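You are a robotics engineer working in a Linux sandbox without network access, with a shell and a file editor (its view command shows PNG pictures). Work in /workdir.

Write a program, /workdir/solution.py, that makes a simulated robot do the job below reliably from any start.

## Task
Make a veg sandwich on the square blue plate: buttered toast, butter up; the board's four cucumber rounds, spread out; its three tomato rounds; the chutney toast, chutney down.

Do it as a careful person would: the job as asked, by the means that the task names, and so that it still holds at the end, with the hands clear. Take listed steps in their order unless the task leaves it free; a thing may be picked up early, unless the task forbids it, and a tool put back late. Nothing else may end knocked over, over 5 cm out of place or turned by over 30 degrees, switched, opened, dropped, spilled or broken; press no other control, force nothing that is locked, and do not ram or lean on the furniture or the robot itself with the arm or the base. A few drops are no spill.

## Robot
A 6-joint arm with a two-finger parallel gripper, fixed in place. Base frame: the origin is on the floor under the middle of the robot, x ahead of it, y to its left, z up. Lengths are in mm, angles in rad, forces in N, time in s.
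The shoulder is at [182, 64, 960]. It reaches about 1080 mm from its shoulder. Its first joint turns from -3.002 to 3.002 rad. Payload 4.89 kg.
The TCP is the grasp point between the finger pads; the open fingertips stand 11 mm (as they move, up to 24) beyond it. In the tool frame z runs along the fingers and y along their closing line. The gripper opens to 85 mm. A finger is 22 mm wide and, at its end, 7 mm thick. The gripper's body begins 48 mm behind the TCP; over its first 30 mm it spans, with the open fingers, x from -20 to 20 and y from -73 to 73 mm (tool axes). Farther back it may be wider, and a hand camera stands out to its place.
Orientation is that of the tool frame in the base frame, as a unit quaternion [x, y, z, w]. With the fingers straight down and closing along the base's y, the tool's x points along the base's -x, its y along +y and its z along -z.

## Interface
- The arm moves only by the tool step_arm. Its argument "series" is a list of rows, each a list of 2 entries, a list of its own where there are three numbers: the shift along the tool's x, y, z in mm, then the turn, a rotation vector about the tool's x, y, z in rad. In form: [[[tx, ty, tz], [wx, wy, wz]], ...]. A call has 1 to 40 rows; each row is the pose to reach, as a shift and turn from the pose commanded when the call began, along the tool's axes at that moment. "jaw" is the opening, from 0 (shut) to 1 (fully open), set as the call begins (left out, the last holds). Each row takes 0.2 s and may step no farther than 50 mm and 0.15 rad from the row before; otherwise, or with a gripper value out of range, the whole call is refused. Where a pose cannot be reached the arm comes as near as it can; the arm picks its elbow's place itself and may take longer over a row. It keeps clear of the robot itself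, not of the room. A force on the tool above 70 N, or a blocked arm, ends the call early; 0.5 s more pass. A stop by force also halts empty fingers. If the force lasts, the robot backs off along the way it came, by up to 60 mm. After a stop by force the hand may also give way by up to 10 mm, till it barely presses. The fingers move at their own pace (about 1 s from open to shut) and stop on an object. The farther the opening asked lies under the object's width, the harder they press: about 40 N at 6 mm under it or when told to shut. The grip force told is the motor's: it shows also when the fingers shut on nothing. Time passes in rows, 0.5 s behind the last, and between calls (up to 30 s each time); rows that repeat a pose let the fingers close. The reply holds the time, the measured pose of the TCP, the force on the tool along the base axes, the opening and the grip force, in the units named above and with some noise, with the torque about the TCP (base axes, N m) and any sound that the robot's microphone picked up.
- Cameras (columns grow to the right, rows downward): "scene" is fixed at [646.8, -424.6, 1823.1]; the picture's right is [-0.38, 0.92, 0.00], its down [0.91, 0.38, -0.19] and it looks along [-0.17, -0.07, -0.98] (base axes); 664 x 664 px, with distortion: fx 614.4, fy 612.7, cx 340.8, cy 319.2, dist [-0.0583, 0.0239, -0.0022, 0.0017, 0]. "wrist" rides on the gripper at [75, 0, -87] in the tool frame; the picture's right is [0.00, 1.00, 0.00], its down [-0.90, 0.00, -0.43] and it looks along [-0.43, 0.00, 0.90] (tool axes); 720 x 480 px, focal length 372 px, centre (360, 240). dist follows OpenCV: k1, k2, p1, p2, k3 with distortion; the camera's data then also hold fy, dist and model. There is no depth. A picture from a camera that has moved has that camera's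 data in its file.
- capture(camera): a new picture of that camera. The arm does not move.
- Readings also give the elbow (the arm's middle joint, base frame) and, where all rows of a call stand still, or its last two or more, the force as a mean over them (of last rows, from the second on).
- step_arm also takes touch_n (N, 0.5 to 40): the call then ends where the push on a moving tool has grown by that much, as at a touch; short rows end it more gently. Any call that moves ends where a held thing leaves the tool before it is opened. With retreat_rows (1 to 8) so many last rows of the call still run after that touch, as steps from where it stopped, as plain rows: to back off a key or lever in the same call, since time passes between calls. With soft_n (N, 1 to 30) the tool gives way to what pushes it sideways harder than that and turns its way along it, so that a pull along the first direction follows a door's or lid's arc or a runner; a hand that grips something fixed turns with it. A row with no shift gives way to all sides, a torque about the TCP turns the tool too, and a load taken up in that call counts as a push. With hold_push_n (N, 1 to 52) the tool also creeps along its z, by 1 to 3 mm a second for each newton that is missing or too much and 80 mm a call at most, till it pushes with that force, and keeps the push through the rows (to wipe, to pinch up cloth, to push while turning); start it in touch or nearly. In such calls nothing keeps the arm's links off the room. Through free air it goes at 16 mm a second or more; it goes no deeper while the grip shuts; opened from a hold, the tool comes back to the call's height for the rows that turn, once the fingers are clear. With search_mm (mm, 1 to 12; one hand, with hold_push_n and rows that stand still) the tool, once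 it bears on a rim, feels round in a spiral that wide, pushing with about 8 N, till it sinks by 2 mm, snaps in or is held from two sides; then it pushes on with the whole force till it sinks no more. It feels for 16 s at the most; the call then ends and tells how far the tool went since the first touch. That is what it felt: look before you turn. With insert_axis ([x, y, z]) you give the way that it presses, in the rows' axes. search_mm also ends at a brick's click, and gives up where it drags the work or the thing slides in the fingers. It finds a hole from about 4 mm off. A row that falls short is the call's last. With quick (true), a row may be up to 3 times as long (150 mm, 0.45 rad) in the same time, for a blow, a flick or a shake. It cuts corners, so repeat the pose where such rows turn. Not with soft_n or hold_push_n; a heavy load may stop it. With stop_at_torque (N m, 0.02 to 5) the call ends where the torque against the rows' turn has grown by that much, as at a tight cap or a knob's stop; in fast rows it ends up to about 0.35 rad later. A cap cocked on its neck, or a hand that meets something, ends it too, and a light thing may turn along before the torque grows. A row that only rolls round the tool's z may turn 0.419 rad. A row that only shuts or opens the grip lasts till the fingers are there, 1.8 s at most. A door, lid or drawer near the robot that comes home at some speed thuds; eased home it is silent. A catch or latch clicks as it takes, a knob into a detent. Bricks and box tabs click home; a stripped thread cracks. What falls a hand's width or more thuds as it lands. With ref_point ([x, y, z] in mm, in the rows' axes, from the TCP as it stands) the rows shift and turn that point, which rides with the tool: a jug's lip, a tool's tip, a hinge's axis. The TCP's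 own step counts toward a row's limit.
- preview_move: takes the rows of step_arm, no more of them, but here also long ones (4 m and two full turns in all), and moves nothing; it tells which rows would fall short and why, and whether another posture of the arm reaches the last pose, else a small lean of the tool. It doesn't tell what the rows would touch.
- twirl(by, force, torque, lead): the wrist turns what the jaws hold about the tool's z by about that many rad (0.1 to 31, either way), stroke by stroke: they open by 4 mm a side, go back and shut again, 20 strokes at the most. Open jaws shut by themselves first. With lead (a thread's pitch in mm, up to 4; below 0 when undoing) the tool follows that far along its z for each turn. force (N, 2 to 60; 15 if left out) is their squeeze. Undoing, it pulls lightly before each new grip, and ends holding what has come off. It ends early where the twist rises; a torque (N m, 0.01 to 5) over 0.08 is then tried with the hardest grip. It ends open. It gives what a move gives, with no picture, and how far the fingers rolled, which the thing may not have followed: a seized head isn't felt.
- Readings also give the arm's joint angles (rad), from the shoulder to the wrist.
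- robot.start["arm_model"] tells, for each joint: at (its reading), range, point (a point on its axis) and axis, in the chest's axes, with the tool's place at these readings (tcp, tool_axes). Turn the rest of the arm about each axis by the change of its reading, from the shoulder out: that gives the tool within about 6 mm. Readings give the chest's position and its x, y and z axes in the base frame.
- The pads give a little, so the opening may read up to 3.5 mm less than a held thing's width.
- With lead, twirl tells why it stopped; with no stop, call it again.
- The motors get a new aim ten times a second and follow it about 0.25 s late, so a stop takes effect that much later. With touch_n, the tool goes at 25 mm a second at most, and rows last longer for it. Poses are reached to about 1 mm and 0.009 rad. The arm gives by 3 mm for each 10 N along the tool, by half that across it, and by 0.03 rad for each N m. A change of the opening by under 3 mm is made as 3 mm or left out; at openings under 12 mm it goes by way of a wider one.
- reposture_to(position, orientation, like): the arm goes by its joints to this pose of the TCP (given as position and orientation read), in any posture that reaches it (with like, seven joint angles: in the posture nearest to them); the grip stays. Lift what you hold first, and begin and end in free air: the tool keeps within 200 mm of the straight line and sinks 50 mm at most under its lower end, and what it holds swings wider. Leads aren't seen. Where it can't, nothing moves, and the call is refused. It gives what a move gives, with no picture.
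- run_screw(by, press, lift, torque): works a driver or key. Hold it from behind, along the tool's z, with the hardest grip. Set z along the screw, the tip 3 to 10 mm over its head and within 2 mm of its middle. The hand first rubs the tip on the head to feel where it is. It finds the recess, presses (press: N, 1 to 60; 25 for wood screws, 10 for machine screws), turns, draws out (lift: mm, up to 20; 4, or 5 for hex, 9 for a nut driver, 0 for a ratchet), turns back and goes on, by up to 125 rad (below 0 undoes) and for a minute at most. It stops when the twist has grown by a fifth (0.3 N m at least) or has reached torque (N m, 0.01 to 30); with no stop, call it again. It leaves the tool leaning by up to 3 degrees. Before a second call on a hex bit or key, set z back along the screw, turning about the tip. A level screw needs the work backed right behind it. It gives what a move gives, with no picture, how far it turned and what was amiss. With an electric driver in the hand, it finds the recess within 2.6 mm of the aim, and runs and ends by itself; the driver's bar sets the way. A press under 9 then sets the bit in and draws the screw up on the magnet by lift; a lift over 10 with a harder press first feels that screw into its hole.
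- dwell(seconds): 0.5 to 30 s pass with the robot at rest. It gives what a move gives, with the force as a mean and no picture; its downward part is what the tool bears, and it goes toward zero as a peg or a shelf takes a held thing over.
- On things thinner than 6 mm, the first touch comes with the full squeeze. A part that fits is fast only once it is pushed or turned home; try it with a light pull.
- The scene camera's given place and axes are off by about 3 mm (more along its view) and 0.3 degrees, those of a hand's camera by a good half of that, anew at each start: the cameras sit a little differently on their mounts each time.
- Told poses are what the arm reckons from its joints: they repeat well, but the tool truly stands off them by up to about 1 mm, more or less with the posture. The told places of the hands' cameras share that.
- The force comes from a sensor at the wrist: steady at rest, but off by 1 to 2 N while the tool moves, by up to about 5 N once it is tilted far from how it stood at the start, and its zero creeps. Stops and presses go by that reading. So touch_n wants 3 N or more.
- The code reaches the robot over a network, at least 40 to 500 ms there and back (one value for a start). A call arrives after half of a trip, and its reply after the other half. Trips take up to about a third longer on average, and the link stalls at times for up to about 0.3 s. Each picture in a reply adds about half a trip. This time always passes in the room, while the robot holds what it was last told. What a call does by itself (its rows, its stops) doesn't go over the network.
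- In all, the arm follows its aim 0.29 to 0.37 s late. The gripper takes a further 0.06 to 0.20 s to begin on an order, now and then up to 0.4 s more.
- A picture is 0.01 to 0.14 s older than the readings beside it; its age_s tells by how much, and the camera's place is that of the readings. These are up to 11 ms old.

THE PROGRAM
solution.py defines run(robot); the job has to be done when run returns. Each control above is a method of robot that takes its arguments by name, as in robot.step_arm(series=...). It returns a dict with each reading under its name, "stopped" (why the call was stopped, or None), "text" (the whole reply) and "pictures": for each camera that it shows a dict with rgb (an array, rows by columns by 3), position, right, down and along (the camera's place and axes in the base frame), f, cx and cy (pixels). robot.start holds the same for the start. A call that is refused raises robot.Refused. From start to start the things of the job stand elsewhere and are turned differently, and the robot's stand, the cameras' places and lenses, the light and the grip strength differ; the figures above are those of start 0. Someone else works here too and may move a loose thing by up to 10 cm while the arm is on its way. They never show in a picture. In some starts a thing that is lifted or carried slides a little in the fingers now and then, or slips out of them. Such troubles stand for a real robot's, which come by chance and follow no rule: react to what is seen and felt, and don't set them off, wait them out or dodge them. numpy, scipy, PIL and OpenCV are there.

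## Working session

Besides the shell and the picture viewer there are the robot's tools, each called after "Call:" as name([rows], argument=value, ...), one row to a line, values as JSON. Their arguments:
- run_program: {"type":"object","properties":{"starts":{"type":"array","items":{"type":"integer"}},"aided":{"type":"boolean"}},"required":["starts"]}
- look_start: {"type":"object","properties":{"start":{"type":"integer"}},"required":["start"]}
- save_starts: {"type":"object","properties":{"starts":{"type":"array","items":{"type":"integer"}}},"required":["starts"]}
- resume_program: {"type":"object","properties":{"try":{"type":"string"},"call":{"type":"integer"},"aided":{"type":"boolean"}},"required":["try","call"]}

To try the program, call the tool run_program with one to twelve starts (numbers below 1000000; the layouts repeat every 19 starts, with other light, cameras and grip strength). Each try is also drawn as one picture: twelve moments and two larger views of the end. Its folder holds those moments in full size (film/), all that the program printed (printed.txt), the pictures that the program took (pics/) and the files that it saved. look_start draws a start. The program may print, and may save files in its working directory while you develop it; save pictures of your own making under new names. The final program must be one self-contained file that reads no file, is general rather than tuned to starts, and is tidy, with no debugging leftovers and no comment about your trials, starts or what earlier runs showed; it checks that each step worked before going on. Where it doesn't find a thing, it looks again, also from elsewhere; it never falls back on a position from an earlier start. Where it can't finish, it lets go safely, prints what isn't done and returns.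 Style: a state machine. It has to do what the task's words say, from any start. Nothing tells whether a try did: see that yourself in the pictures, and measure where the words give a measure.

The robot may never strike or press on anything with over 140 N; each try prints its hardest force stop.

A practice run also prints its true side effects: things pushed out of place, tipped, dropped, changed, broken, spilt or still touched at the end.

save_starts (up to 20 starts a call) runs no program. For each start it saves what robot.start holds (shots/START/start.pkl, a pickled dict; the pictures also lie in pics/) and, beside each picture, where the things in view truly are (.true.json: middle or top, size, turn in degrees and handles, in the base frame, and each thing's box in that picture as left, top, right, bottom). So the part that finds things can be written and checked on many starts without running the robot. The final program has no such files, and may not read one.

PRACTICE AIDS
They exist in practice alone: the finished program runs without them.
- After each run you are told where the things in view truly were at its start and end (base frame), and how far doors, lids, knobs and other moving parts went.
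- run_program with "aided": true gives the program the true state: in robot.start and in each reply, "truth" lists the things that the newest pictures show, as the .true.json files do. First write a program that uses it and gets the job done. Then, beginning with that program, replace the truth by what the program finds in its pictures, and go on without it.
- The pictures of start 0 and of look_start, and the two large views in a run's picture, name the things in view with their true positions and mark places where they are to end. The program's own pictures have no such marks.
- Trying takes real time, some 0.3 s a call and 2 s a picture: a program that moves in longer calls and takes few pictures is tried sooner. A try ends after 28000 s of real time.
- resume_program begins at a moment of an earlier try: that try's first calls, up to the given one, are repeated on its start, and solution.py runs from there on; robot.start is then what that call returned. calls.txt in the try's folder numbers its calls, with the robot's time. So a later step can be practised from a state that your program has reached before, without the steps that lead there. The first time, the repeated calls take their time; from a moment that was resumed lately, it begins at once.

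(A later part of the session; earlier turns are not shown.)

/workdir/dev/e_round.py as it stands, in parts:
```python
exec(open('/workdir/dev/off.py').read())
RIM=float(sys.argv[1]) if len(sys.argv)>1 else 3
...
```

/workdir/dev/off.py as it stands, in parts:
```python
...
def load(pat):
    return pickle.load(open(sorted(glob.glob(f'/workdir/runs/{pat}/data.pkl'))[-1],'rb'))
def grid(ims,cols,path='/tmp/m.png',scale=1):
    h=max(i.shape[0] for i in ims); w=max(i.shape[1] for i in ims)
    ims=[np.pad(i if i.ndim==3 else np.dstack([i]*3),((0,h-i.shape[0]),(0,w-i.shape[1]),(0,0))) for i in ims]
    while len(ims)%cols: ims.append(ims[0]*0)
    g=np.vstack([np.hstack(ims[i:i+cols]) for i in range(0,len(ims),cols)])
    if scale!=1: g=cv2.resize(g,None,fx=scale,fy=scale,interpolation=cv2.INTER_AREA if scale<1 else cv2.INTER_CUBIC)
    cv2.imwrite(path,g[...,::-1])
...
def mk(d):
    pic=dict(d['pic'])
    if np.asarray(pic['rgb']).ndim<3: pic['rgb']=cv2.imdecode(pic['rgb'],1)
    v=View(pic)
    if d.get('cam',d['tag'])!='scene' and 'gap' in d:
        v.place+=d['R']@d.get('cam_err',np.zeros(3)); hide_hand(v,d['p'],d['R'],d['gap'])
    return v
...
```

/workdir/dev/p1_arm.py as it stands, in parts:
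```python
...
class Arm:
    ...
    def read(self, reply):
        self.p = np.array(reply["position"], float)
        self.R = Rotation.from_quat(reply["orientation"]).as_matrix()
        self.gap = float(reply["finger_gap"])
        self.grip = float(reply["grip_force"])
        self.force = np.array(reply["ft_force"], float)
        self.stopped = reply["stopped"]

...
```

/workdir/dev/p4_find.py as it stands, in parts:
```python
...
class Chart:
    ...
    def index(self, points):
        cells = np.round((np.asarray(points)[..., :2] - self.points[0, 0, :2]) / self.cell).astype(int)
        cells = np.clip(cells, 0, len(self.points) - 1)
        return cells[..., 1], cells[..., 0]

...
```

Call:
run_program(starts=[42,52,48,49,69,53,54,56,40,45,47,55], aided=true)

```text
start 42: the program ran to its end; ended at 888 s after 643 calls; force stops 0; side effects: none; picture: runs/027_start42/film.png
truly, at the start (base frame, mm): buttered toast middle [230.0, -463.0, 816.0], turned 179.0 degrees; cucumber round middle [886.0, -371.0, 763.0], turned 71.0 degrees; cucumber round middle [705.0, -530.0, 775.0], turned 68.0 degrees; cucumber round middle [517.0, -556.0, 763.0], turned -54.0 degrees; cucumber round middle [440.0, -396.0, 764.0], turned -133.0 degrees; tomato round middle [836.0, -558.0, 776.0], turned -75.0 degrees; tomato round middle [705.0, -368.0, 764.0], turned 127.0 degrees; tomato round middle [547.0, -472.0, 775.0], turned -42.0 degrees; chutney toast middle [229.0, -519.0, 816.0], turned 179.0 degrees; square blue plate middle [409.0, -467.0, 769.0], turned 86.0 degrees; steel chutney spoon middle [179.0, -738.0, 766.0], turned 84.0 degrees; toast rack middle [230.0, -491.0, 784.0], turned 179.0 degrees; bread slice middle [332.0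, -738.0, 786.0]; bread slice middle [330.0, -741.0, 773.0]; plate of spare bread middle [330.0, -740.0, 769.0], turned 40.0 degrees; boiled potato slice middle [152.0, -948.0, 767.0], turned 83.0 degrees
truly, at the end (base frame, mm): buttered toast middle [406.0, -501.0, 771.0], turned -3.0 degrees; cucumber round middle [383.0, -474.0, 781.0], turned -85.0 degrees; cucumber round middle [429.0, -528.0, 781.0], turned 48.0 degrees; cucumber round middle [433.0, -477.0, 781.0], turned -22.0 degrees; cucumber round middle [381.0, -526.0, 781.0], turned -163.0 degrees; tomato round middle [430.0, -516.0, 789.0], turned -97.0 degrees; tomato round middle [382.0, -513.0, 789.0], turned 36.0 degrees; tomato round middle [407.0, -463.0, 789.0], turned -120.0 degrees; chutney toast middle [229.0, -519.0, 816.0], turned 179.0 degrees; square blue plate middle [406.0, -501.0, 764.0], turned 86.0 degrees; block of soft butter middle [539.0, -715.0, 777.0]; steel butter dish middle [540.0, -715.0, 767.0], turned 0.0 degrees; steel bowl of green chutney middle [700.0, -672.0, 782.0], turned 0.0 degrees; bread slice middle [332.0, -738.0, 786.0]; pale wooden board middle [695.0, -495.0, 766.0], turned 180.0 degrees; bread slice middle [330.0, -741.0, 773.0]
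Not done: tomato round, chutney toast. The last trouble: a tomato round is not where it was seen.
troubles: ['a tomato round did not come to lie where it should', 'a tomato round is not where it was seen', 'a tomato round is not where it was seen', 'a tomato round is not where it was seen', 'a tomato round is not where it was seen', 'a tomato round is not where it was seen', 'a tomato round is not where it was seen']

start 52: the program ran to its end; ended at 605 s after 546 calls; force stops 0; side effects: none; picture: runs/027_start52/film.png
truly, at the start (base frame, mm): buttered toast middle [282.0, -482.0, 816.0], turned 177.0 degrees; cucumber round middle [694.0, -452.0, 771.0], turned -134.0 degrees; cucumber round middle [846.0, -493.0, 773.0], turned 27.0 degrees; cucumber round middle [465.0, -453.0, 764.0], turned -34.0 degrees; cucumber round middle [559.0, -602.0, 775.0], turned 13.0 degrees; tomato round middle [808.0, -610.0, 776.0], turned 115.0 degrees; tomato round middle [573.0, -485.0, 776.0], turned -110.0 degrees; tomato round middle [658.0, -573.0, 776.0], turned -87.0 degrees; chutney toast middle [280.0, -538.0, 816.0], turned 177.0 degrees; square blue plate middle [454.0, -511.0, 769.0], turned -97.0 degrees; toast rack middle [281.0, -510.0, 784.0], turned 177.0 degrees; bread slice middle [332.0, -788.0, 786.0]; bread slice middle [330.0, -791.0, 773.0]; plate of spare bread middle [330.0, -790.0, 769.0], turned 40.0 degrees
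truly, at the end (base frame, mm): chutney toast middle [446.0, -555.0, 799.0], turned 173.0 degrees; square blue plate middle [448.0, -555.0, 764.0], turned -97.0 degrees; toast rack middle [281.0, -510.0, 784.0], turned 177.0 degrees; bread slice middle [332.0, -788.0, 786.0]; bread slice middle [330.0, -791.0, 773.0]; plate of spare bread middle [330.0, -790.0, 769.0], turned 40.0 degrees; steel chutney spoon middle [179.0, -788.0, 766.0], turned 84.0 degrees; block of soft butter middle [539.0, -765.0, 777.0]; steel butter dish middle [540.0, -765.0, 767.0], turned 0.0 degrees; pale wooden board middle [695.0, -545.0, 766.0], turned 180.0 degrees; steel bowl of green chutney middle [700.0, -722.0, 782.0], turned 0.0 degrees
troubles: []

start 48: the program ran to its end; ended at 808 s after 537 calls; force stops 0; side effects: none; picture: runs/027_start48/film.png
truly, at the start (base frame, mm): buttered toast middle [318.0, -511.0, 816.0], turned 177.0 degrees; cucumber round middle [851.0, -435.0, 763.0], turned 99.0 degrees; cucumber round middle [588.0, -467.0, 774.0], turned -165.0 degrees; cucumber round middle [620.0, -552.0, 775.0], turned 156.0 degrees; cucumber round middle [517.0, -624.0, 763.0], turned 159.0 degrees; tomato round middle [877.0, -560.0, 776.0], turned -124.0 degrees; tomato round middle [779.0, -594.0, 776.0], turned -18.0 degrees; tomato round middle [793.0, -482.0, 776.0], turned -3.0 degrees; chutney toast middle [315.0, -567.0, 816.0], turned 177.0 degrees; square blue plate middle [482.0, -512.0, 764.0], turned -106.0 degrees; toast rack middle [317.0, -539.0, 784.0], turned 177.0 degrees; steel chutney spoon middle [229.0, -788.0, 766.0], turned 84.0 degrees; bread slice middle [382.0, -788.0, 786.0]; bread slice middle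 [380.0, -791.0, 773.0]; plate of spare bread middle [380.0, -790.0, 769.0], turned 40.0 degrees
truly, at the end (base frame, mm): buttered toast middle [482.0, -513.0, 771.0], turned -16.0 degrees; chutney toast middle [485.0, -512.0, 799.0], turned 165.0 degrees; square blue plate middle [482.0, -512.0, 764.0], turned -106.0 degrees; toast rack middle [317.0, -539.0, 784.0], turned 177.0 degrees; bread slice middle [382.0, -788.0, 786.0]; bread slice middle [380.0, -791.0, 773.0]; plate of spare bread middle [380.0, -790.0, 769.0], turned 40.0 degrees; steel chutney spoon middle [229.0, -788.0, 766.0], turned 84.0 degrees; block of soft butter middle [589.0, -765.0, 777.0]; steel butter dish middle [590.0, -765.0, 767.0], turned 0.0 degrees; pale wooden board middle [745.0, -545.0, 766.0], turned 180.0 degrees
troubles: []

start 49: the program ran to its end; ended at 658 s after 503 calls; force stops 0; side effects: none; picture: runs/027_start49/film.png
truly, at the start (base frame, mm): buttered toast middle [139.0, -367.0, 816.0], turned 177.0 degrees; cucumber round middle [560.0, -411.0, 775.0], turned -172.0 degrees; cucumber round middle [750.0, -403.0, 771.0], turned -126.0 degrees; cucumber round middle [386.0, -349.0, 763.0], turned -126.0 degrees; cucumber round middle [515.0, -502.0, 775.0], turned -35.0 degrees; tomato round middle [670.0, -482.0, 776.0], turned 44.0 degrees; tomato round middle [400.0, -519.0, 769.0], turned -61.0 degrees; tomato round middle [509.0, -340.0, 764.0], turned 82.0 degrees; chutney toast middle [136.0, -423.0, 816.0], turned 177.0 degrees; square blue plate middle [307.0, -459.0, 764.0], turned -180.0 degrees; pale wooden board middle [595.0, -445.0, 766.0], turned -180.0 degrees
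truly, at the end (base frame, mm): buttered toast middle [307.0, -457.0, 771.0], turned -90.0 degrees; chutney toast middle [308.0, -454.0, 799.0], turned 91.0 degrees; square blue plate middle [307.0, -458.0, 764.0], turned -180.0 degrees; toast rack middle [137.0, -395.0, 784.0], turned 177.0 degrees; bread slice middle [232.0, -688.0, 786.0]; bread slice middle [230.0, -691.0, 773.0]; plate of spare bread middle [230.0, -690.0, 769.0], turned 40.0 degrees; steel chutney spoon middle [79.0, -688.0, 766.0], turned 84.0 degrees; block of soft butter middle [439.0, -665.0, 777.0]; steel butter dish middle [440.0, -665.0, 767.0], turned 0.0 degrees; pale wooden board middle [595.0, -445.0, 766.0], turned 180.0 degrees
troubles: []

start 69: the program ran to its end; ended at 577 s after 518 calls; force stops 0; side effects: none; picture: runs/027_start69/film.png
truly, at the start (base frame, mm): buttered toast middle [166.0, -509.0, 816.0], turned -170.0 degrees; cucumber round middle [681.0, -413.0, 763.0], turned 137.0 degrees; cucumber round middle [588.0, -475.0, 775.0], turned -62.0 degrees; cucumber round middle [819.0, -456.0, 763.0], turned 168.0 degrees; cucumber round middle [285.0, -468.0, 769.0], turned -69.0 degrees; tomato round middle [744.0, -577.0, 776.0], turned 80.0 degrees; tomato round middle [645.0, -582.0, 776.0], turned -84.0 degrees; tomato round middle [565.0, -601.0, 776.0], turned -24.0 degrees; chutney toast middle [176.0, -564.0, 816.0], turned -170.0 degrees; square blue plate middle [363.0, -558.0, 764.0], turned 179.0 degrees
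truly, at the end (base frame, mm): buttered toast middle [366.0, -559.0, 771.0], turned -1.0 degrees; chutney toast middle [370.0, -560.0, 799.0], turned 179.0 degrees; square blue plate middle [363.0, -558.0, 764.0], turned 179.0 degrees; block of soft butter middle [489.0, -765.0, 777.0]; steel butter dish middle [490.0, -765.0, 767.0], turned 0.0 degrees; bread slice middle [282.0, -788.0, 786.0]; bread slice middle [280.0, -791.0, 773.0]; plate of spare bread middle [280.0, -790.0, 769.0], turned 40.0 degrees; pale wooden board middle [645.0, -545.0, 766.0], turned 180.0 degrees; toast rack middle [171.0, -536.0, 784.0], turned -170.0 degrees; steel bowl of green chutney middle [650.0, -722.0, 782.0], turned 0.0 degrees; steel chutney spoon middle [129.0, -788.0, 766.0], turned 84.0 degrees; cucumber slice middle [321.0, -1001.0, 766.0], turned -114.0 degrees
troubles: []

start 53: the program ran to its end; ended at 727 s after 620 calls; force stops 0; side effects: none; picture: runs/027_start53/film.png
truly, at the start (base frame, mm): buttered toast middle [153.0, -400.0, 816.0], turned -179.0 degrees; cucumber round middle [428.0, -507.0, 769.0], turned 45.0 degrees; cucumber round middle [544.0, -340.0, 763.0], turned 20.0 degrees; cucumber round middle [376.0, -360.0, 768.0], turned 6.0 degrees; cucumber round middle [462.0, -385.0, 775.0], turned -27.0 degrees; tomato round middle [739.0, -501.0, 776.0], turned 19.0 degrees; tomato round middle [641.0, -451.0, 776.0], turned 93.0 degrees; tomato round middle [660.0, -366.0, 776.0], turned 87.0 degrees; chutney toast middle [154.0, -456.0, 816.0], turned -179.0 degrees; square blue plate middle [340.0, -455.0, 764.0], turned 180.0 degrees; pale wooden board middle [595.0, -445.0, 766.0], turned 180.0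 degrees; toast rack middle [154.0, -428.0, 784.0], turned -179.0 degrees
truly, at the end (base frame, mm): buttered toast middle [340.0, -454.0, 771.0], turned -90.0 degrees; chutney toast middle [341.0, -451.0, 799.0], turned 90.0 degrees; square blue plate middle [340.0, -455.0, 764.0], turned 180.0 degrees; toast rack middle [154.0, -428.0, 784.0], turned -179.0 degrees; bread slice middle [232.0, -688.0, 786.0]; bread slice middle [230.0, -691.0, 773.0]; plate of spare bread middle [230.0, -690.0, 769.0], turned 40.0 degrees; steel chutney spoon middle [79.0, -688.0, 766.0], turned 84.0 degrees; block of soft butter middle [439.0, -665.0, 777.0]; steel butter dish middle [440.0, -665.0, 767.0], turned 0.0 degrees; pale wooden board middle [595.0, -445.0, 766.0], turned -180.0 degrees
troubles: ['no grip reaches a cucumber round', 'a cucumber round slipped out of the fingers']

start 54: the program ran to its end; ended at 595 s after 469 calls; force stops 0; side effects: none; picture: runs/027_start54/film.png
truly, at the start (base frame, mm): buttered toast middle [142.0, -502.0, 816.0], turned 174.0 degrees; cucumber round middle [744.0, -436.0, 763.0], turned 113.0 degrees; cucumber round middle [742.0, -507.0, 775.0], turned -128.0 degrees; cucumber round middle [660.0, -432.0, 763.0], turned 67.0 degrees; cucumber round middle [589.0, -482.0, 775.0], turned 7.0 degrees; tomato round middle [442.0, -579.0, 773.0], turned -88.0 degrees; tomato round middle [363.0, -419.0, 764.0], turned 15.0 degrees; tomato round middle [668.0, -524.0, 776.0], turned 134.0 degrees; chutney toast middle [136.0, -558.0, 816.0], turned 174.0 degrees; square blue plate middle [326.0, -553.0, 764.0], turned 90.0 degrees; toast rack middle [139.0, -530.0, 784.0], turned 174.0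 degrees; pale wooden board middle [595.0, -545.0, 766.0], turned -180.0 degrees; block of soft butter middle [439.0, -765.0, 777.0]; bread slice middle [232.0, -788.0, 786.0]; steel butter dish middle [440.0, -765.0, 767.0], turned 0.0 degrees; bread slice middle [230.0, -791.0, 773.0]
truly, at the end (base frame, mm): buttered toast middle [328.0, -554.0, 771.0], turned 1.0 degrees; chutney toast middle [328.0, -551.0, 799.0], turned 90.0 degrees; square blue plate middle [326.0, -553.0, 764.0], turned 90.0 degrees; toast rack middle [139.0, -530.0, 784.0], turned 174.0 degrees; bread slice middle [232.0, -788.0, 786.0]; bread slice middle [230.0, -791.0, 773.0]; plate of spare bread middle [230.0, -790.0, 769.0], turned 40.0 degrees; steel chutney spoon middle [79.0, -788.0, 766.0], turned 84.0 degrees; block of soft butter middle [439.0, -765.0, 777.0]; steel butter dish middle [440.0, -765.0, 767.0], turned 0.0 degrees; pale wooden board middle [595.0, -545.0, 766.0], turned -180.0 degrees
troubles: []

start 56: the program ran to its end; ended at 733 s after 611 calls; force stops 0; side effects: none; picture: runs/027_start56/film.png
truly, at the start (base frame, mm): buttered toast middle [167.0, -555.0, 816.0], turned -172.0 degrees; cucumber round middle [720.0, -534.0, 775.0], turned 20.0 degrees; cucumber round middle [468.0, -488.0, 763.0], turned -149.0 degrees; cucumber round middle [651.0, -493.0, 763.0], turned 20.0 degrees; cucumber round middle [532.0, -558.0, 775.0], turned 49.0 degrees; tomato round middle [421.0, -674.0, 764.0], turned 76.0 degrees; tomato round middle [642.0, -569.0, 776.0], turned 13.0 degrees; tomato round middle [794.0, -539.0, 774.0], turned -134.0 degrees; chutney toast middle [175.0, -611.0, 816.0], turned -172.0 degrees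; square blue plate middle [350.0, -558.0, 764.0], turned -96.0 degrees; toast rack middle [171.0, -583.0, 784.0], turned -172.0 degrees; steel chutney spoon middle [129.0, -838.0, 766.0], turned 84.0 degrees; bread slice middle [282.0, -838.0, 786.0]; bread slice middle [280.0, -841.0, 773.0]; plate of spare bread middle [280.0, -840.0, 769.0], turned 40.0 degrees
truly, at the end (base frame, mm): buttered toast middle [352.0, -559.0, 771.0], turned -6.0 degrees; cucumber round middle [374.0, -587.0, 781.0], turned -8.0 degrees; cucumber round middle [329.0, -532.0, 781.0], turned -161.0 degrees; cucumber round middle [324.0, -581.0, 781.0], turned -40.0 degrees; cucumber round middle [379.0, -538.0, 781.0], turned 74.0 degrees; tomato round middle [327.0, -571.0, 789.0], turned 38.0 degrees; tomato round middle [374.0, -576.0, 789.0], turned -7.0 degrees; tomato round middle [355.0, -541.0, 794.0], turned 171.0 degrees; chutney toast middle [175.0, -611.0, 816.0], turned -172.0 degrees; square blue plate middle [350.0, -558.0, 764.0], turned -96.0 degrees; steel bowl of green chutney middle [650.0, -772.0, 782.0], turned 0.0 degrees; pale wooden board middle [645.0, -595.0, 766.0], turned -180.0 degrees; block of soft butter middle [489.0, -815.0, 777.0]; steel butter dish middle [490.0, -815.0, 767.0], turned 0.0 degrees; brass bowl middle [873.0, -650.0, 780.0], turned 180.0 degrees; bread slice middle [282.0, -838.0, 786.0]
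Not done: tomato round, chutney toast. The last trouble: a tomato round is not where it was seen.
troubles: ['a tomato round did not come to lie where it should', 'a tomato round is not where it was seen', 'a tomato round is not where it was seen', 'a tomato round is not where it was seen', 'a tomato round is not where it was seen', 'a tomato round is not where it was seen', 'a tomato round is not where it was seen']

start 40: the program ran to its end; ended at 880 s after 660 calls; force stops 0; side effects: none; picture: runs/027_start40/film.png
truly, at the start (base frame, mm): buttered toast middle [146.0, -524.0, 816.0], turned 161.0 degrees; cucumber round middle [739.0, -468.0, 775.0], turned 122.0 degrees; cucumber round middle [500.0, -493.0, 775.0], turned 114.0 degrees; cucumber round middle [640.0, -437.0, 763.0], turned 149.0 degrees; cucumber round middle [381.0, -627.0, 769.0], turned -11.0 degrees; tomato round middle [726.0, -599.0, 776.0], turned 92.0 degrees; tomato round middle [529.0, -626.0, 775.0], turned 172.0 degrees; tomato round middle [400.0, -438.0, 764.0], turned 171.0 degrees; chutney toast middle [128.0, -577.0, 816.0], turned 161.0 degrees; square blue plate middle [337.0, -529.0, 764.0], turned 172.0 degrees; toast rack middle [137.0, -550.0, 784.0], turned 161.0 degrees; steel chutney spoon middle [79.0, -788.0, 766.0], turned 84.0 degrees
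truly, at the end (base frame, mm): buttered toast middle [339.0, -528.0, 771.0], turned -8.0 degrees; cucumber round middle [370.0, -562.0, 781.0], turned 94.0 degrees; cucumber round middle [368.0, -507.0, 781.0], turned 119.0 degrees; cucumber round middle [311.0, -550.0, 781.0], turned 98.0 degrees; cucumber round middle [316.0, -499.0, 781.0], turned 28.0 degrees; tomato round middle [312.0, -540.0, 797.0], turned -6.0 degrees; tomato round middle [318.0, -544.0, 789.0], turned -173.0 degrees; tomato round middle [364.0, -549.0, 789.0], turned 146.0 degrees; chutney toast middle [128.0, -577.0, 816.0], turned 161.0 degrees; square blue plate middle [337.0, -529.0, 764.0], turned 172.0 degrees; toast rack middle [137.0, -550.0, 784.0], turned 161.0 degrees; bread slice middle [232.0, -788.0, 786.0]; bread slice middle [230.0, -791.0, 773.0]; plate of spare bread middle [230.0, -790.0, 769.0], turned 40.0 degrees; steel chutney spoon middle [79.0, -788.0, 766.0], turned 84.0 degrees; pale wooden board middle [601.0, -541.0, 766.0], turned -179.0 degrees
Not done: tomato round, chutney toast. The last trouble: a tomato round is not where it was seen.
troubles: ['a tomato round did not come to lie where it should', 'a tomato round is not where it was seen', 'a tomato round is not where it was seen', 'a tomato round is not where it was seen', 'a tomato round is not where it was seen', 'a tomato round is not where it was seen', 'a tomato round is not where it was seen', 'a tomato round is not where it was seen', 'a tomato round is not where it was seen']

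start 45: the program ran to its end; ended at 578 s after 528 calls; force stops 0; side effects: none; picture: runs/027_start45/film.png
truly, at the start (base frame, mm): buttered toast middle [125.0, -581.0, 816.0], turned -177.0 degrees; cucumber round middle [724.0, -591.0, 763.0], turned -175.0 degrees; cucumber round middle [383.0, -536.0, 763.0], turned -67.0 degrees; cucumber round middle [564.0, -708.0, 775.0], turned 44.0 degrees; cucumber round middle [500.0, -572.0, 775.0], turned -160.0 degrees; tomato round middle [594.0, -533.0, 764.0], turned 74.0 degrees; tomato round middle [375.0, -721.0, 770.0], turned -110.0 degrees; tomato round middle [650.0, -694.0, 776.0], turned 142.0 degrees; chutney toast middle [128.0, -637.0, 816.0], turned -177.0 degrees; square blue plate middle [290.0, -655.0, 764.0], turned 180.0 degrees; toast rack middle [127.0, -609.0, 784.0], turned -177.0 degrees
truly, at the end (base frame, mm): buttered toast middle [293.0, -655.0, 771.0], turned 1.0 degrees; chutney toast middle [289.0, -655.0, 799.0], turned 90.0 degrees; square blue plate middle [290.0, -655.0, 764.0], turned 180.0 degrees; toast rack middle [127.0, -609.0, 784.0], turned -177.0 degrees; bread slice middle [182.0, -888.0, 786.0]; bread slice middle [180.0, -891.0, 773.0]; plate of spare bread middle [180.0, -890.0, 769.0], turned 40.0 degrees; steel chutney spoon middle [29.0, -888.0, 766.0], turned 84.0 degrees; block of soft butter middle [389.0, -865.0, 777.0]; steel butter dish middle [390.0, -865.0, 767.0], turned 0.0 degrees; pale wooden board middle [545.0, -645.0, 766.0], turned -180.0 degrees
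troubles: []

start 47: the program ran to its end; ended at 1027 s after 678 calls; force stops 0; side effects: none; picture: runs/027_start47/film.png
truly, at the start (base frame, mm): buttered toast middle [196.0, -531.0, 816.0], turned 180.0 degrees; cucumber round middle [762.0, -480.0, 775.0], turned -120.0 degrees; cucumber round middle [659.0, -559.0, 775.0], turned 11.0 degrees; cucumber round middle [455.0, -630.0, 763.0], turned 125.0 degrees; cucumber round middle [579.0, -425.0, 763.0], turned 18.0 degrees; tomato round middle [749.0, -615.0, 776.0], turned 43.0 degrees; tomato round middle [643.0, -630.0, 774.0], turned 59.0 degrees; tomato round middle [562.0, -555.0, 776.0], turned -117.0 degrees; chutney toast middle [195.0, -587.0, 816.0], turned 180.0 degrees; square blue plate middle [386.0, -533.0, 764.0], turned -118.0 degrees; toast rack middle [195.0, -559.0, 784.0], turned 180.0 degrees; bread slice middle [282.0, -788.0, 786.0]; steel chutney spoon middle [129.0, -788.0, 766.0], turned 84.0 degrees; bread slice middle [280.0, -791.0, 773.0]; plate of spare bread middle [280.0, -790.0, 769.0], turned 40.0 degrees; block of soft butter middle [489.0, -765.0, 777.0]
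truly, at the end (base frame, mm): buttered toast middle [386.0, -532.0, 771.0], turned 62.0 degrees; cucumber round middle [419.0, -521.0, 781.0], turned -146.0 degrees; cucumber round middle [396.0, -565.0, 781.0], turned -8.0 degrees; cucumber round middle [352.0, -543.0, 781.0], turned 141.0 degrees; cucumber round middle [375.0, -498.0, 781.0], turned 11.0 degrees; tomato round middle [386.0, -560.0, 789.0], turned 21.0 degrees; tomato round middle [350.0, -515.0, 789.0], turned -87.0 degrees; tomato round middle [408.0, -518.0, 789.0], turned -125.0 degrees; chutney toast middle [195.0, -587.0, 816.0], turned 180.0 degrees; square blue plate middle [386.0, -533.0, 764.0], turned -118.0 degrees; sugar pot middle [895.0, -490.0, 781.0], turned -180.0 degrees; pale wooden board middle [645.0, -545.0, 766.0], turned -180.0 degrees; brass bowl middle [873.0, -600.0, 780.0], turned 180.0 degrees; brass tumbler middle [986.0, -490.0, 797.0], turned -180.0 degrees; steel bowl of green chutney middle [650.0, -722.0, 782.0], turned 0.0 degrees; small steel dip bowl middle [900.0, -712.0, 778.0], turned 0.0 degrees
Not done: tomato round, chutney toast. The last trouble: the plate rests on something, and there is no room to draw it off.
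troubles: ['a tomato round did not come to lie where it should', 'a tomato round is not where it was seen', 'a tomato round is not where it was seen', 'a tomato round is not where it was seen', 'a tomato round is not where it was seen', 'a tomato round is not where it was seen', 'the plate rests on something, and there is no room to draw it off']

start 55: the program ran to its end; ended at 785 s after 526 calls; force stops 0; side effects: none; picture: runs/027_start55/film.png
truly, at the start (base frame, mm): buttered toast middle [251.0, -459.0, 816.0], turned 153.0 degrees; cucumber round middle [825.0, -426.0, 775.0], turned 20.0 degrees; cucumber round middle [570.0, -447.0, 775.0], turned -179.0 degrees; cucumber round middle [387.0, -389.0, 769.0], turned 2.0 degrees; cucumber round middle [645.0, -439.0, 775.0], turned -123.0 degrees; tomato round middle [807.0, -547.0, 776.0], turned 59.0 degrees; tomato round middle [725.0, -566.0, 776.0], turned -127.0 degrees; tomato round middle [547.0, -516.0, 775.0], turned -138.0 degrees; chutney toast middle [225.0, -509.0, 816.0], turned 153.0 degrees; square blue plate middle [418.0, -474.0, 764.0], turned 27.0 degrees
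truly, at the end (base frame, mm): buttered toast middle [418.0, -475.0, 771.0], turned -63.0 degrees; cucumber round middle [408.0, -509.0, 781.0], turned -13.0 degrees; cucumber round middle [385.0, -464.0, 781.0], turned 139.0 degrees; cucumber round middle [429.0, -441.0, 781.0], turned 126.0 degrees; cucumber round middle [453.0, -486.0, 781.0], turned -109.0 degrees; tomato round middle [416.0, -503.0, 789.0], turned 37.0 degrees; tomato round middle [394.0, -460.0, 789.0], turned -143.0 degrees; tomato round middle [436.0, -465.0, 794.0], turned -118.0 degrees; chutney toast middle [225.0, -509.0, 816.0], turned 153.0 degrees; square blue plate middle [418.0, -474.0, 764.0], turned 27.0 degrees; toast rack middle [238.0, -484.0, 784.0], turned 153.0 degrees; bread slice middle [332.0, -738.0, 786.0]; bread slice middle [330.0, -741.0, 773.0]; plate of spare bread middle [330.0, -740.0, 769.0], turned 40.0 degrees; steel chutney spoon middle [179.0, -738.0, 766.0], turned 84.0 degrees; pale wooden board middle [695.0, -495.0, 766.0], turned -180.0 degrees
Not done: tomato round, chutney toast. The last trouble: a tomato round is not where it was seen.
troubles: ['a tomato round did not come to lie where it should', 'a tomato round is not where it was seen', 'a tomato round is not where it was seen', 'a tomato round is not where it was seen', 'a tomato round is not where it was seen', 'a tomato round is not where it was seen', 'a tomato round is not where it was seen']
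```

```bash
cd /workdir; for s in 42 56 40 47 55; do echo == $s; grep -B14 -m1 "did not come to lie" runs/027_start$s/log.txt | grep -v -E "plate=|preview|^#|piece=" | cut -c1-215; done
```

```text
== 42
    found=tomat[381.3, -514.0, 790.5] t0 y0 s0.94 off=[-0.36, -0.28, 1.61] flat=tomat[381.2, -514.2, 789.1] t0 y0 s0.91  <err [-0.7, -1.0, 1.5] t0 y36>  <err [-0.8, -1.2, 0.1] t0 y36>
    rested=tomat[546.7, -473.6, 774.6] t32 y0 s0.96  <err [-0.3, -1.6, -0.4] t32 y-42>
    seen=tomat[547.0, -473.3, 774.7] t32 y0 s0.89 moved=[0.23, 0.31, 0.14] rim=[-4.0, 0.0, 20.16] normal=[0.11, 0.0, -0.99]  <err [-0.0, -1.3, -0.3] t32 y-42>
    pinch True 44.50:44.4/0.1 43.95:44.4/0.1 43.70:43.6/0.5 43.58:44.0/0.5 43.46:44.0/0.3 43.34:44.0/0.1 43.22:43.2/0.6
    gap=43.20 grip=0.80 lean=25.78 held=tomat[-3.9, 0.0, 19.8] t174 y180 s0.00
    seen=tomat[408.3, -475.5, 830.1] t6 y-82 s0.30 slid=[-1.22, 0.45, -0.25] grip=0.60  <err [1.3, -11.5, -0.9] t5 y-120>
    found=tomat[405.9, -464.0, 790.2] t0 y0 s0.94 off=[-1.52, 9.9, 1.37] flat=tomat[407.1, -473.6, 788.9] t0 y0 s0.20  <err [-1.1, -1.0, 1.2] t0 y-120>  <err [0.1, -10.6, -0.1] t0 y-120>
  !! TROUBLE a tomato round did not come to lie where it should
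== 56
    found=tomat[327.0, -570.1, 789.5] t0 y0 s0.96 off=[0.03, -0.4, 0.63] flat=tomat[327.0, -570.1, 789.2] t0 y0 s0.98  <err [0.0, -0.1, 0.5] t0 y38>  <err [0.0, -0.1, 0.2] t0 y38>
    rested=tomat[793.2, -538.9, 774.5] t29 y3 s0.82  <err [-0.8, 0.1, 0.5] t29 y-134>
    seen=tomat[793.4, -539.2, 774.4] t29 y3 s0.55 moved=[0.17, -0.3, -0.1] rim=[2.0, -0.0, 18.16] normal=[-0.46, -0.01, -0.89]  <err [-0.6, -0.2, 0.4] t29 y-134>
    pinch True 45.35:45.1/0.1 44.65:45.1/0.1 44.40:44.5/0.3 44.28:44.8/0.2 44.16:44.8/0.2 44.04:44.8/0.1 43.92:44.0/1.1
    gap=44.00 grip=1.00 lean=17.19 held=tomat[2.8, 0.1, 17.1] t153 y140 s0.00
    seen=tomat[353.8, -531.1, 833.4] t1 y-52 s0.33 slid=[0.65, -0.42, -0.1] grip=0.10  <err [-0.2, 9.9, -1.6] t7 y172>
    found=tomat[354.9, -540.6, 794.9] t15 y-1 s0.87 off=[-0.25, -8.17, 5.88] flat=tomat[355.6, -531.0, 788.9] t0 y0 s0.24  <err [-0.1, 0.4, 0.9] t15 y171>  <err [0.6, 10.0, -5.1] t15 y171>
  !! TROUBLE a tomato round did not come to lie where it should
== 40
    found=tomat[360.9, -545.3, 790.9] t0 y0 s0.98 off=[0.04, -0.85, 1.54] flat=tomat[360.5, -545.3, 789.4] t0 y0 s0.89  <err [-0.1, 0.7, 1.9] t0 y162>  <err [-0.5, 0.7, 0.4] t0 y162>
    rested=tomat[529.3, -625.6, 774.7] t31 y0 s0.90  <err [0.3, 0.4, 0.7] t30 y172>
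    seen=tomat[530.7, -625.8, 774.6] t31 y0 s0.86 moved=[1.39, -0.21, -0.15] rim=[-0.0, 0.0, 18.16] normal=[-0.27, -0.07, -0.96]  <err [1.7, 0.2, 0.6] t30 y172>
    pinch True 45.35:45.2/0.1 44.75:45.2/0.2 44.50:45.2/0.1 44.25:44.5/0.3 44.13:44.8T/0.1 44.01:44.8/0.1 43.89:44.1T/0.8
    gap=44.10 grip=1.00 lean=17.19 held=tomat[0.2, 0.3, 18.5] t164 y130 s0.00
    seen=tomat[316.0, -536.3, 832.0] t4 y12 s0.39 slid=[-0.83, 1.01, 0.11] grip=0.40  <err [-3.0, 4.7, -1.0] t5 y-177>
    found=tomat[319.5, -542.8, 793.5] t17 y0 s0.42 off=[5.0, -4.81, 3.96] flat=tomat[313.5, -539.6, 789.3] t0 y0 s0.22  <err [0.5, 0.2, 0.5] t11 y-175>  <err [-5.5, 3.4, -3.7] t11 y-175>
  !! TROUBLE a tomato round did not come to lie where it should
== 47
    found=tomat[386.0, -558.9, 790.9] t0 y0 s0.92 off=[-0.5, 0.29, 1.79] flat=tomat[386.3, -559.3, 789.5] t0 y0 s0.97  <err [0.0, 1.1, 1.9] t0 y21>  <err [0.3, 0.7, 0.5] t0 y21>
    rested=tomat[642.3, -629.7, 773.5] t27 y-0 s0.96  <err [-0.7, 1.3, -0.5] t27 y59>
    seen=tomat[643.2, -631.3, 772.7] t27 y-0 s0.87 moved=[0.86, -1.59, -0.81] rim=[2.0, -0.0, 19.16] normal=[-0.22, 0.0, -0.98]  <err [0.2, -0.3, -1.3] t27 y59>
    pinch True 43.30:43.3T/0.1 42.85:43.3T/0.4 42.73:43.3T/0.1 42.61:42.8T/0.6 42.49:42.8T/0.3 42.37:43.3T/0.2 42.25:42.4T/1.1
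    gap=42.40 grip=0.90 lean=17.19 held=tomat[2.0, -0.0, 19.3] t167 y120 s0.00
    seen=tomat[359.6, -518.9, 830.3] t1 y-143 s0.52 slid=[-1.3, 0.17, 0.1] grip=0.80  <err [10.6, -3.9, -0.7] t4 y-87>
    found=tomat[359.0, -520.7, 787.7] t27 y2 s0.07 off=[-0.06, -2.54, -1.83] flat=tomat[362.1, -519.5, 789.0] t0 y0 s0.21  <err [9.0, -5.7, -1.3] t0 y-87>  <err [12.1, -4.5, 0.0] t0 y-87>
  !! TROUBLE a tomato round did not come to lie where it should
== 55
    found=tomat[396.0, -459.4, 790.2] t0 y0 s0.89 off=[-0.07, 0.36, 1.14] flat=tomat[396.0, -459.3, 789.1] t0 y0 s0.90  <err [0.0, 0.6, 1.2] t0 y-142>  <err [0.0, 0.7, 0.1] t0 y-142>
    rested=tomat[546.4, -515.9, 774.5] t30 y-0 s0.95  <err [-0.6, 0.1, -0.5] t30 y-138>
    seen=tomat[547.1, -515.7, 774.9] t30 y-0 s0.70 moved=[0.76, 0.2, 0.43] rim=[-2.0, 0.0, 20.16] normal=[-0.07, -0.0, -1.0]  <err [0.1, 0.3, -0.1] t30 y-138>
    pinch True 44.75:45.2T/0.1 44.50:44.5T/0.1 44.05:44.5T/0.1 43.80:44.5T/0.0 43.55:43.2/0.0 42.75:43.2/0.1 42.50:42.8T/0.8
    gap=42.80 grip=0.50 lean=25.78 held=tomat[-1.7, 0.0, 20.3] t176 y0 s0.00
    seen=tomat[441.7, -464.3, 831.2] t5 y23 s0.31 slid=[-2.28, 1.05, -0.09] grip=1.20  <err [5.7, 0.7, 0.2] t2 y-119>
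    found=tomat[435.4, -464.9, 794.8] t14 y-1 s0.85 off=[-6.8, -2.38, 5.65] flat=tomat[436.0, -463.5, 789.2] t0 y0 s0.69  <err [-0.6, 0.1, 0.8] t14 y-118>  <err [0.0, 1.5, -4.8] t14 y-118>
  !! TROUBLE a tomato round did not come to lie where it should
```

```bash
cd /workdir && for s in 42 40; do echo == $s; grep -A22 -m1 "did not come to lie" runs/027_start$s/log.txt | grep -v -E "plate=|preview|^#|toasts=|board=" | cut -c1-215; done; echo; grep -B3 -A3 "rests on some" runs/027_start47/log.txt | cut -c1-200; grep -B12 "rests on some" runs/027_start47/log.txt | grep plate= | cut -c1-200
```

```text
== 42
  !! TROUBLE a tomato round did not come to lie where it should
    loose=[t[405, -465]0.66]
    piece=tomat[406.1, -470.7, 771.7] t13 y2 s0.00  <err [-0.9, -7.7, -17.3] t0 y-120>
    piece=tomat[412.5, -456.9, 774.6] t44 y-8 s0.01  <err [5.5, 6.1, -14.4] t0 y-120>
    piece=tomat[405.7, -467.4, 772.7] t34 y2 s0.02  <err [-1.3, -4.4, -16.3] t0 y-120>
  !! TROUBLE a tomato round is not where it was seen
    loose=[t[312, -517]0.19]
    piece=tomat[367.1, -507.6, 777.0] t36 y-4 s0.01  <err [-14.9, 5.4, -12.0] t0 y36>
== 40
  !! TROUBLE a tomato round did not come to lie where it should
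    loose=[t[725, -598]0.79, t[321, -544]0.48]
    piece=tomat[315.6, -546.7, 780.6] t24 y2 s0.02  <err [-3.4, -3.7, -12.4] t11 y-175>
  !! TROUBLE a tomato round is not where it was seen
    loose=[t[728, -595]0.93, t[648, -635]0.19]
    piece=tomat[726.5, -598.4, 777.2] t0 y0 s0.94  <err [0.5, 0.6, 1.2] t0 y92>
    rested=tomat[726.5, -598.4, 776.5] t0 y0 s0.94  <err [0.5, 0.6, 0.5] t0 y92>
    seen=tomat[726.2, -598.6, 776.5] t0 y0 s0.94 moved=[-0.3, -0.13, -0.0] rim=[0.0, 0.0, 20.16] normal=[-0.0, 0.0, -1.0]  <err [0.2, 0.4, 0.5] t0 y92>
    pinch True 43.65:44.1T/0.1 43.40:44.1/0.1 43.15:43.1/0.4 43.03:43.1/0.1 42.91:43.1/0.1 42.79:43.1/0.0 42.67:42.8/0.9

    toasts=[top c[194.1, -586.1, 868.8] t0 y-0 s0.54]
    loose=[]
#677 free_plate (pic 118)
  !! TROUBLE the plate rests on something, and there is no room to draw it off
    plate=plate[385.5, -532.2, 765.6] t1 y63 s1.00  <err [-0.5, 0.8, 1.6] t0 y-118>
    table=760.08 plate=plate[385.5, -532.2, 766.5] t1 y63 s0.00  <err [-0.5, 0.8, 2.5] t0 y-118>
```

```bash
cd /workdir && cat > /tmp/v.py <<'E'
exec(open('/workdir/dev/off.py').read())
import re
ims=[]
for s in (42,56,40,47,55):
    D=load(f'027_start{s}'); log=open(f'runs/027_start{s}/log.txt').read()
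    i=log.index('did not come to lie'); k=int(re.findall(r'lay_round \(pic (\d+)\)',log[:i])[-1])
    for j in (k-1,k,k+1):
        v=mk(D[j]); ims.append(cv2.resize(v.rgb[60:400,160:560],None,fx=0.8,fy=0.8,interpolation=cv2.INTER_AREA))
grid(ims,3)
E
python3 /tmp/v.py
```

```text
(no output)
```

View /tmp/m.png

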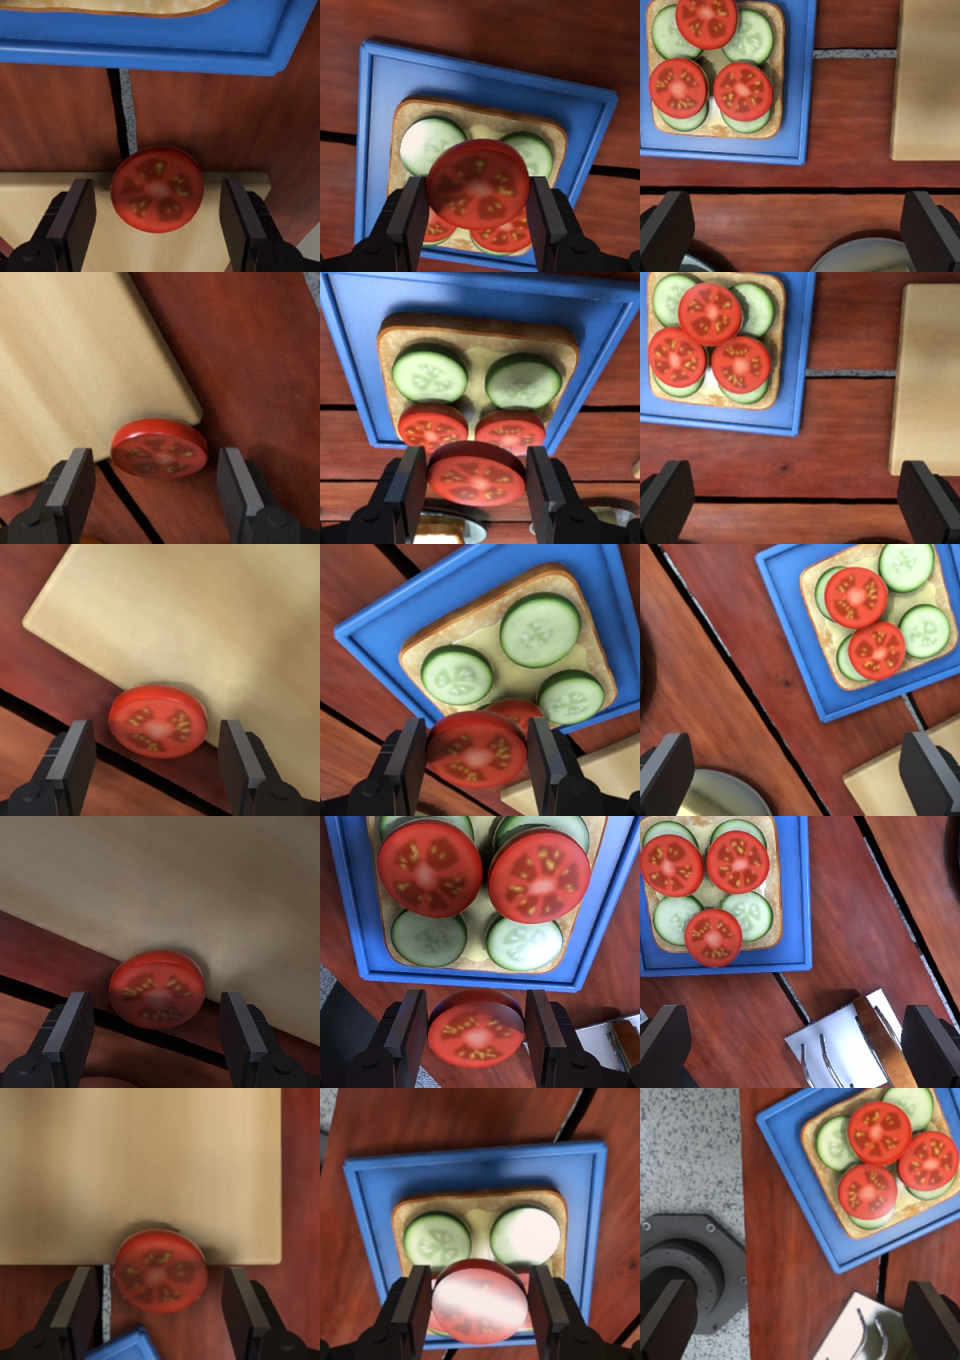

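```bash
cd /workdir && grep -E "board=" runs/027_start40/log.txt | cut -c1-100 | head -4; grep -h -E "GRIP|SOUND|stopped|touched" runs/027_*/log.txt | grep -v "F=.*p=\[[0-9.]*, -[0-9.]*, 7[89][0-9]" | cut -c1-170 | head -20; echo; grep -B8 -A1 -E "TROUBLE" runs/027_start53/log.txt | grep -v -E "plate=|^#" | cut -c1-220; echo; grep -A9 free_plate runs/027_start52/log.txt | cut -c1-160 | head -9;  grep -h -E "above=|at=top" runs/027_*/log.txt | sed -E 's/=top c\[[^]]*\] t0 y-?[0-9]*//; s/t90.*//' | tr '\n' ' ' | cut -c1-1500
```

```text
    board=board[602.9, -541.4, 765.0] t0 y1 s0.80
    board=board[600.5, -539.1, 766.4] t0 y1 s0.79  <err [-0.5, 1.9, 0.4] t0 y-179>
    board=board[601.7, -540.6, 766.4] t0 y1 s0.90  <err [0.7, 0.4, 0.4] t0 y-179>
    board=board[600.5, -538.6, 766.4] t0 y1 s0.92  <err [-0.5, 2.4, 0.4] t0 y-179>
      #507 stopped: stopped in row 4: the force on the tool changed by as much as was aske F=[0.3, -0.8, 2.3] p=[312.7, -538.1, 813.8]
      #40 GRIP 21.6 gap 6.8
      #41 GRIP 22.1 gap 6.8
      #42 GRIP 21.6 gap 6.8
      #40 GRIP 27.9 gap 6.8
      #41 GRIP 27.9 gap 6.8
      #42 GRIP 28.8 gap 6.8
      #60 GRIP 28.2 gap 6.8
      #61 GRIP 28.1 gap 6.8
      #62 GRIP 27.9 gap 6.8

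    
    toast=toast[339.4, -453.7, 771.5] t0 y-180 s1.00 off=[-0.15, 1.63, -0.06] signs=[[-0.01, 0.26], [-0.01, 0.24]]  <err [-0.6, -0.7, 0.5] t0 y-90>
    piece=cucum[428.1, -506.8, 770.7] t16 y0 s0.97  <err [0.1, 0.2, 1.7] t15 y45>
    rested=cucum[428.1, -506.8, 770.7] t16 y0 s0.97  <err [0.1, 0.2, 1.7] t15 y45>
  !! TROUBLE no grip reaches a cucumber round
--
    piece=cucum[427.6, -506.6, 770.8] t15 y-4 s0.98  <err [-0.4, 0.4, 1.8] t15 y45>
    rested=cucum[427.6, -506.6, 769.1] t15 y-4 s0.98  <err [-0.4, 0.4, 0.1] t15 y45>
    seen=cucum[428.6, -506.8, 768.9] t15 y-4 s0.99 moved=[0.95, -0.18, -0.26] rim=[0.0, -0.0, 20.51] normal=[0.03, 0.0, -1.0]  <err [0.6, 0.2, -0.1] t15 y45>
    pinch True 42.60:42.3/0.2 41.85:42.3/0.1 41.60:41.3/0.1 40.85:41.3/0.1 40.60:40.2/0.0 39.75:40.2/0.0 39.50:39.9/0.9
    gap=39.90 grip=1.00 lean=17.19 held=cucum[-0.4, 0.0, 20.8] t178 y-176 s0.00
    seen=cucum[314.7, -479.4, 822.1] t2 y-19 s0.07 slid=[-0.25, 0.25, -0.01] grip=0.10  <err [-114.3, 26.6, 53.1] t15 y49>
  !! TROUBLE a cucumber round slipped out of the fingers

#35 free_plate (pic 12)
      #38 stopped: stopped in row 5: the force on the tool changed by as much as was aske F=[0.4, -0.1, 1.6] p=[462.6, -442.5, 798.1]
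      #40 GRIP 27.9 gap 6.8
    gap=6.80 grip=27.90 off=[0.23, -0.36, -0.43] force=[0.0, -0.2, 0.7]
      #41 GRIP 27.9 gap 6.8
    gap=6.80 grip=27.90 force=[0.2, 0.3, -0.3]
      #42 stopped: stopped in row 7: the force on the tool changed by as much as was aske F=[0.3, -0.3, 1.1] p=[458.5, -477.6, 796.5]
      #42 GRIP 28.8 gap 6.8
    gap=6.80 grip=28.80 force=[0.3, -0.3, 1.1]
    above s0.70  <err [1.6, -0.4, 0.6]      at s0.64  <err [1.7, 0.0, 0.6]      above s0.60  <err [1.2, -1.0, 0.5]      at s0.37  <err [0.4, -1.1, 0.5]      above s0.65  <err [1.5, -0.9, 0.6]      at s0.52  <err [1.5, -0.6, 0.6]      above s0.61  <err [-1.4, -1.3, 0.8]      at s0.55  <err [-1.1, -1.3, 0.8]      above s0.62  <err [1.0, 0.1, 0.7]      at s0.61  <err [1.1, 0.7, 0.7]      above s0.61  <err [2.4, -0.1, 0.6]      at s0.47  <err [2.5, -0.1, 0.6]      above s0.46  <err [-1.2, 0.0, 0.4]      at s0.41  <err [-1.2, 0.1, 0.4]      above s0.88  <err [-4.1, 0.1, 0.5]      at s0.59  <err [-1.9, 0.8, 0.5]      above s0.66  <err [2.8, 0.1, 0.7]      at s0.60  <err [2.8, 0.1, 0.7]      above s0.41  <err [-2.0, -1.9, 0.9]      at s0.31  <err [-1.9, -1.3, 0.9]      above s0.58  <err [1.4, -1.2, 0.9]      at s0.44  <err [2.1, -1.5, 0.9]      above s0.82  <err [-4.4, -0.6, 0.7]      at s0.65  <err [-2.4, 0.1, 0.7]      above s0.56  <err [2.9, -0.1, 1.1]      at s0.60  <err [2.7, 0.3, 1.1]      above s0.58  <err [1.1, -0.6, 0.3]      at s0.64  <err [1.1, -0.6, 0.3]      above s0.57  <err [1.2, -0.4, 0.4]      at s0.55  <err [1.1, -0.1, 0.4]      above s0.63  <err [2.0, -2.0, 0.5]      at s0.49  <err [0.7, -1.2, 0.5]      above s0.62  <err [2.5, -0.7, 0.4]      at s0.49  <err [2.9, -0.4, 0.4]      above s0.66  <err [5.1, 1.0, 0.4]      at s0.40  <err [3.1, 0.8, 0.4]      above s0.73  <err [-5.1, -1.2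, 0.4]      at s0.71  <err [-4.4, -0.5, 0.4]  
```

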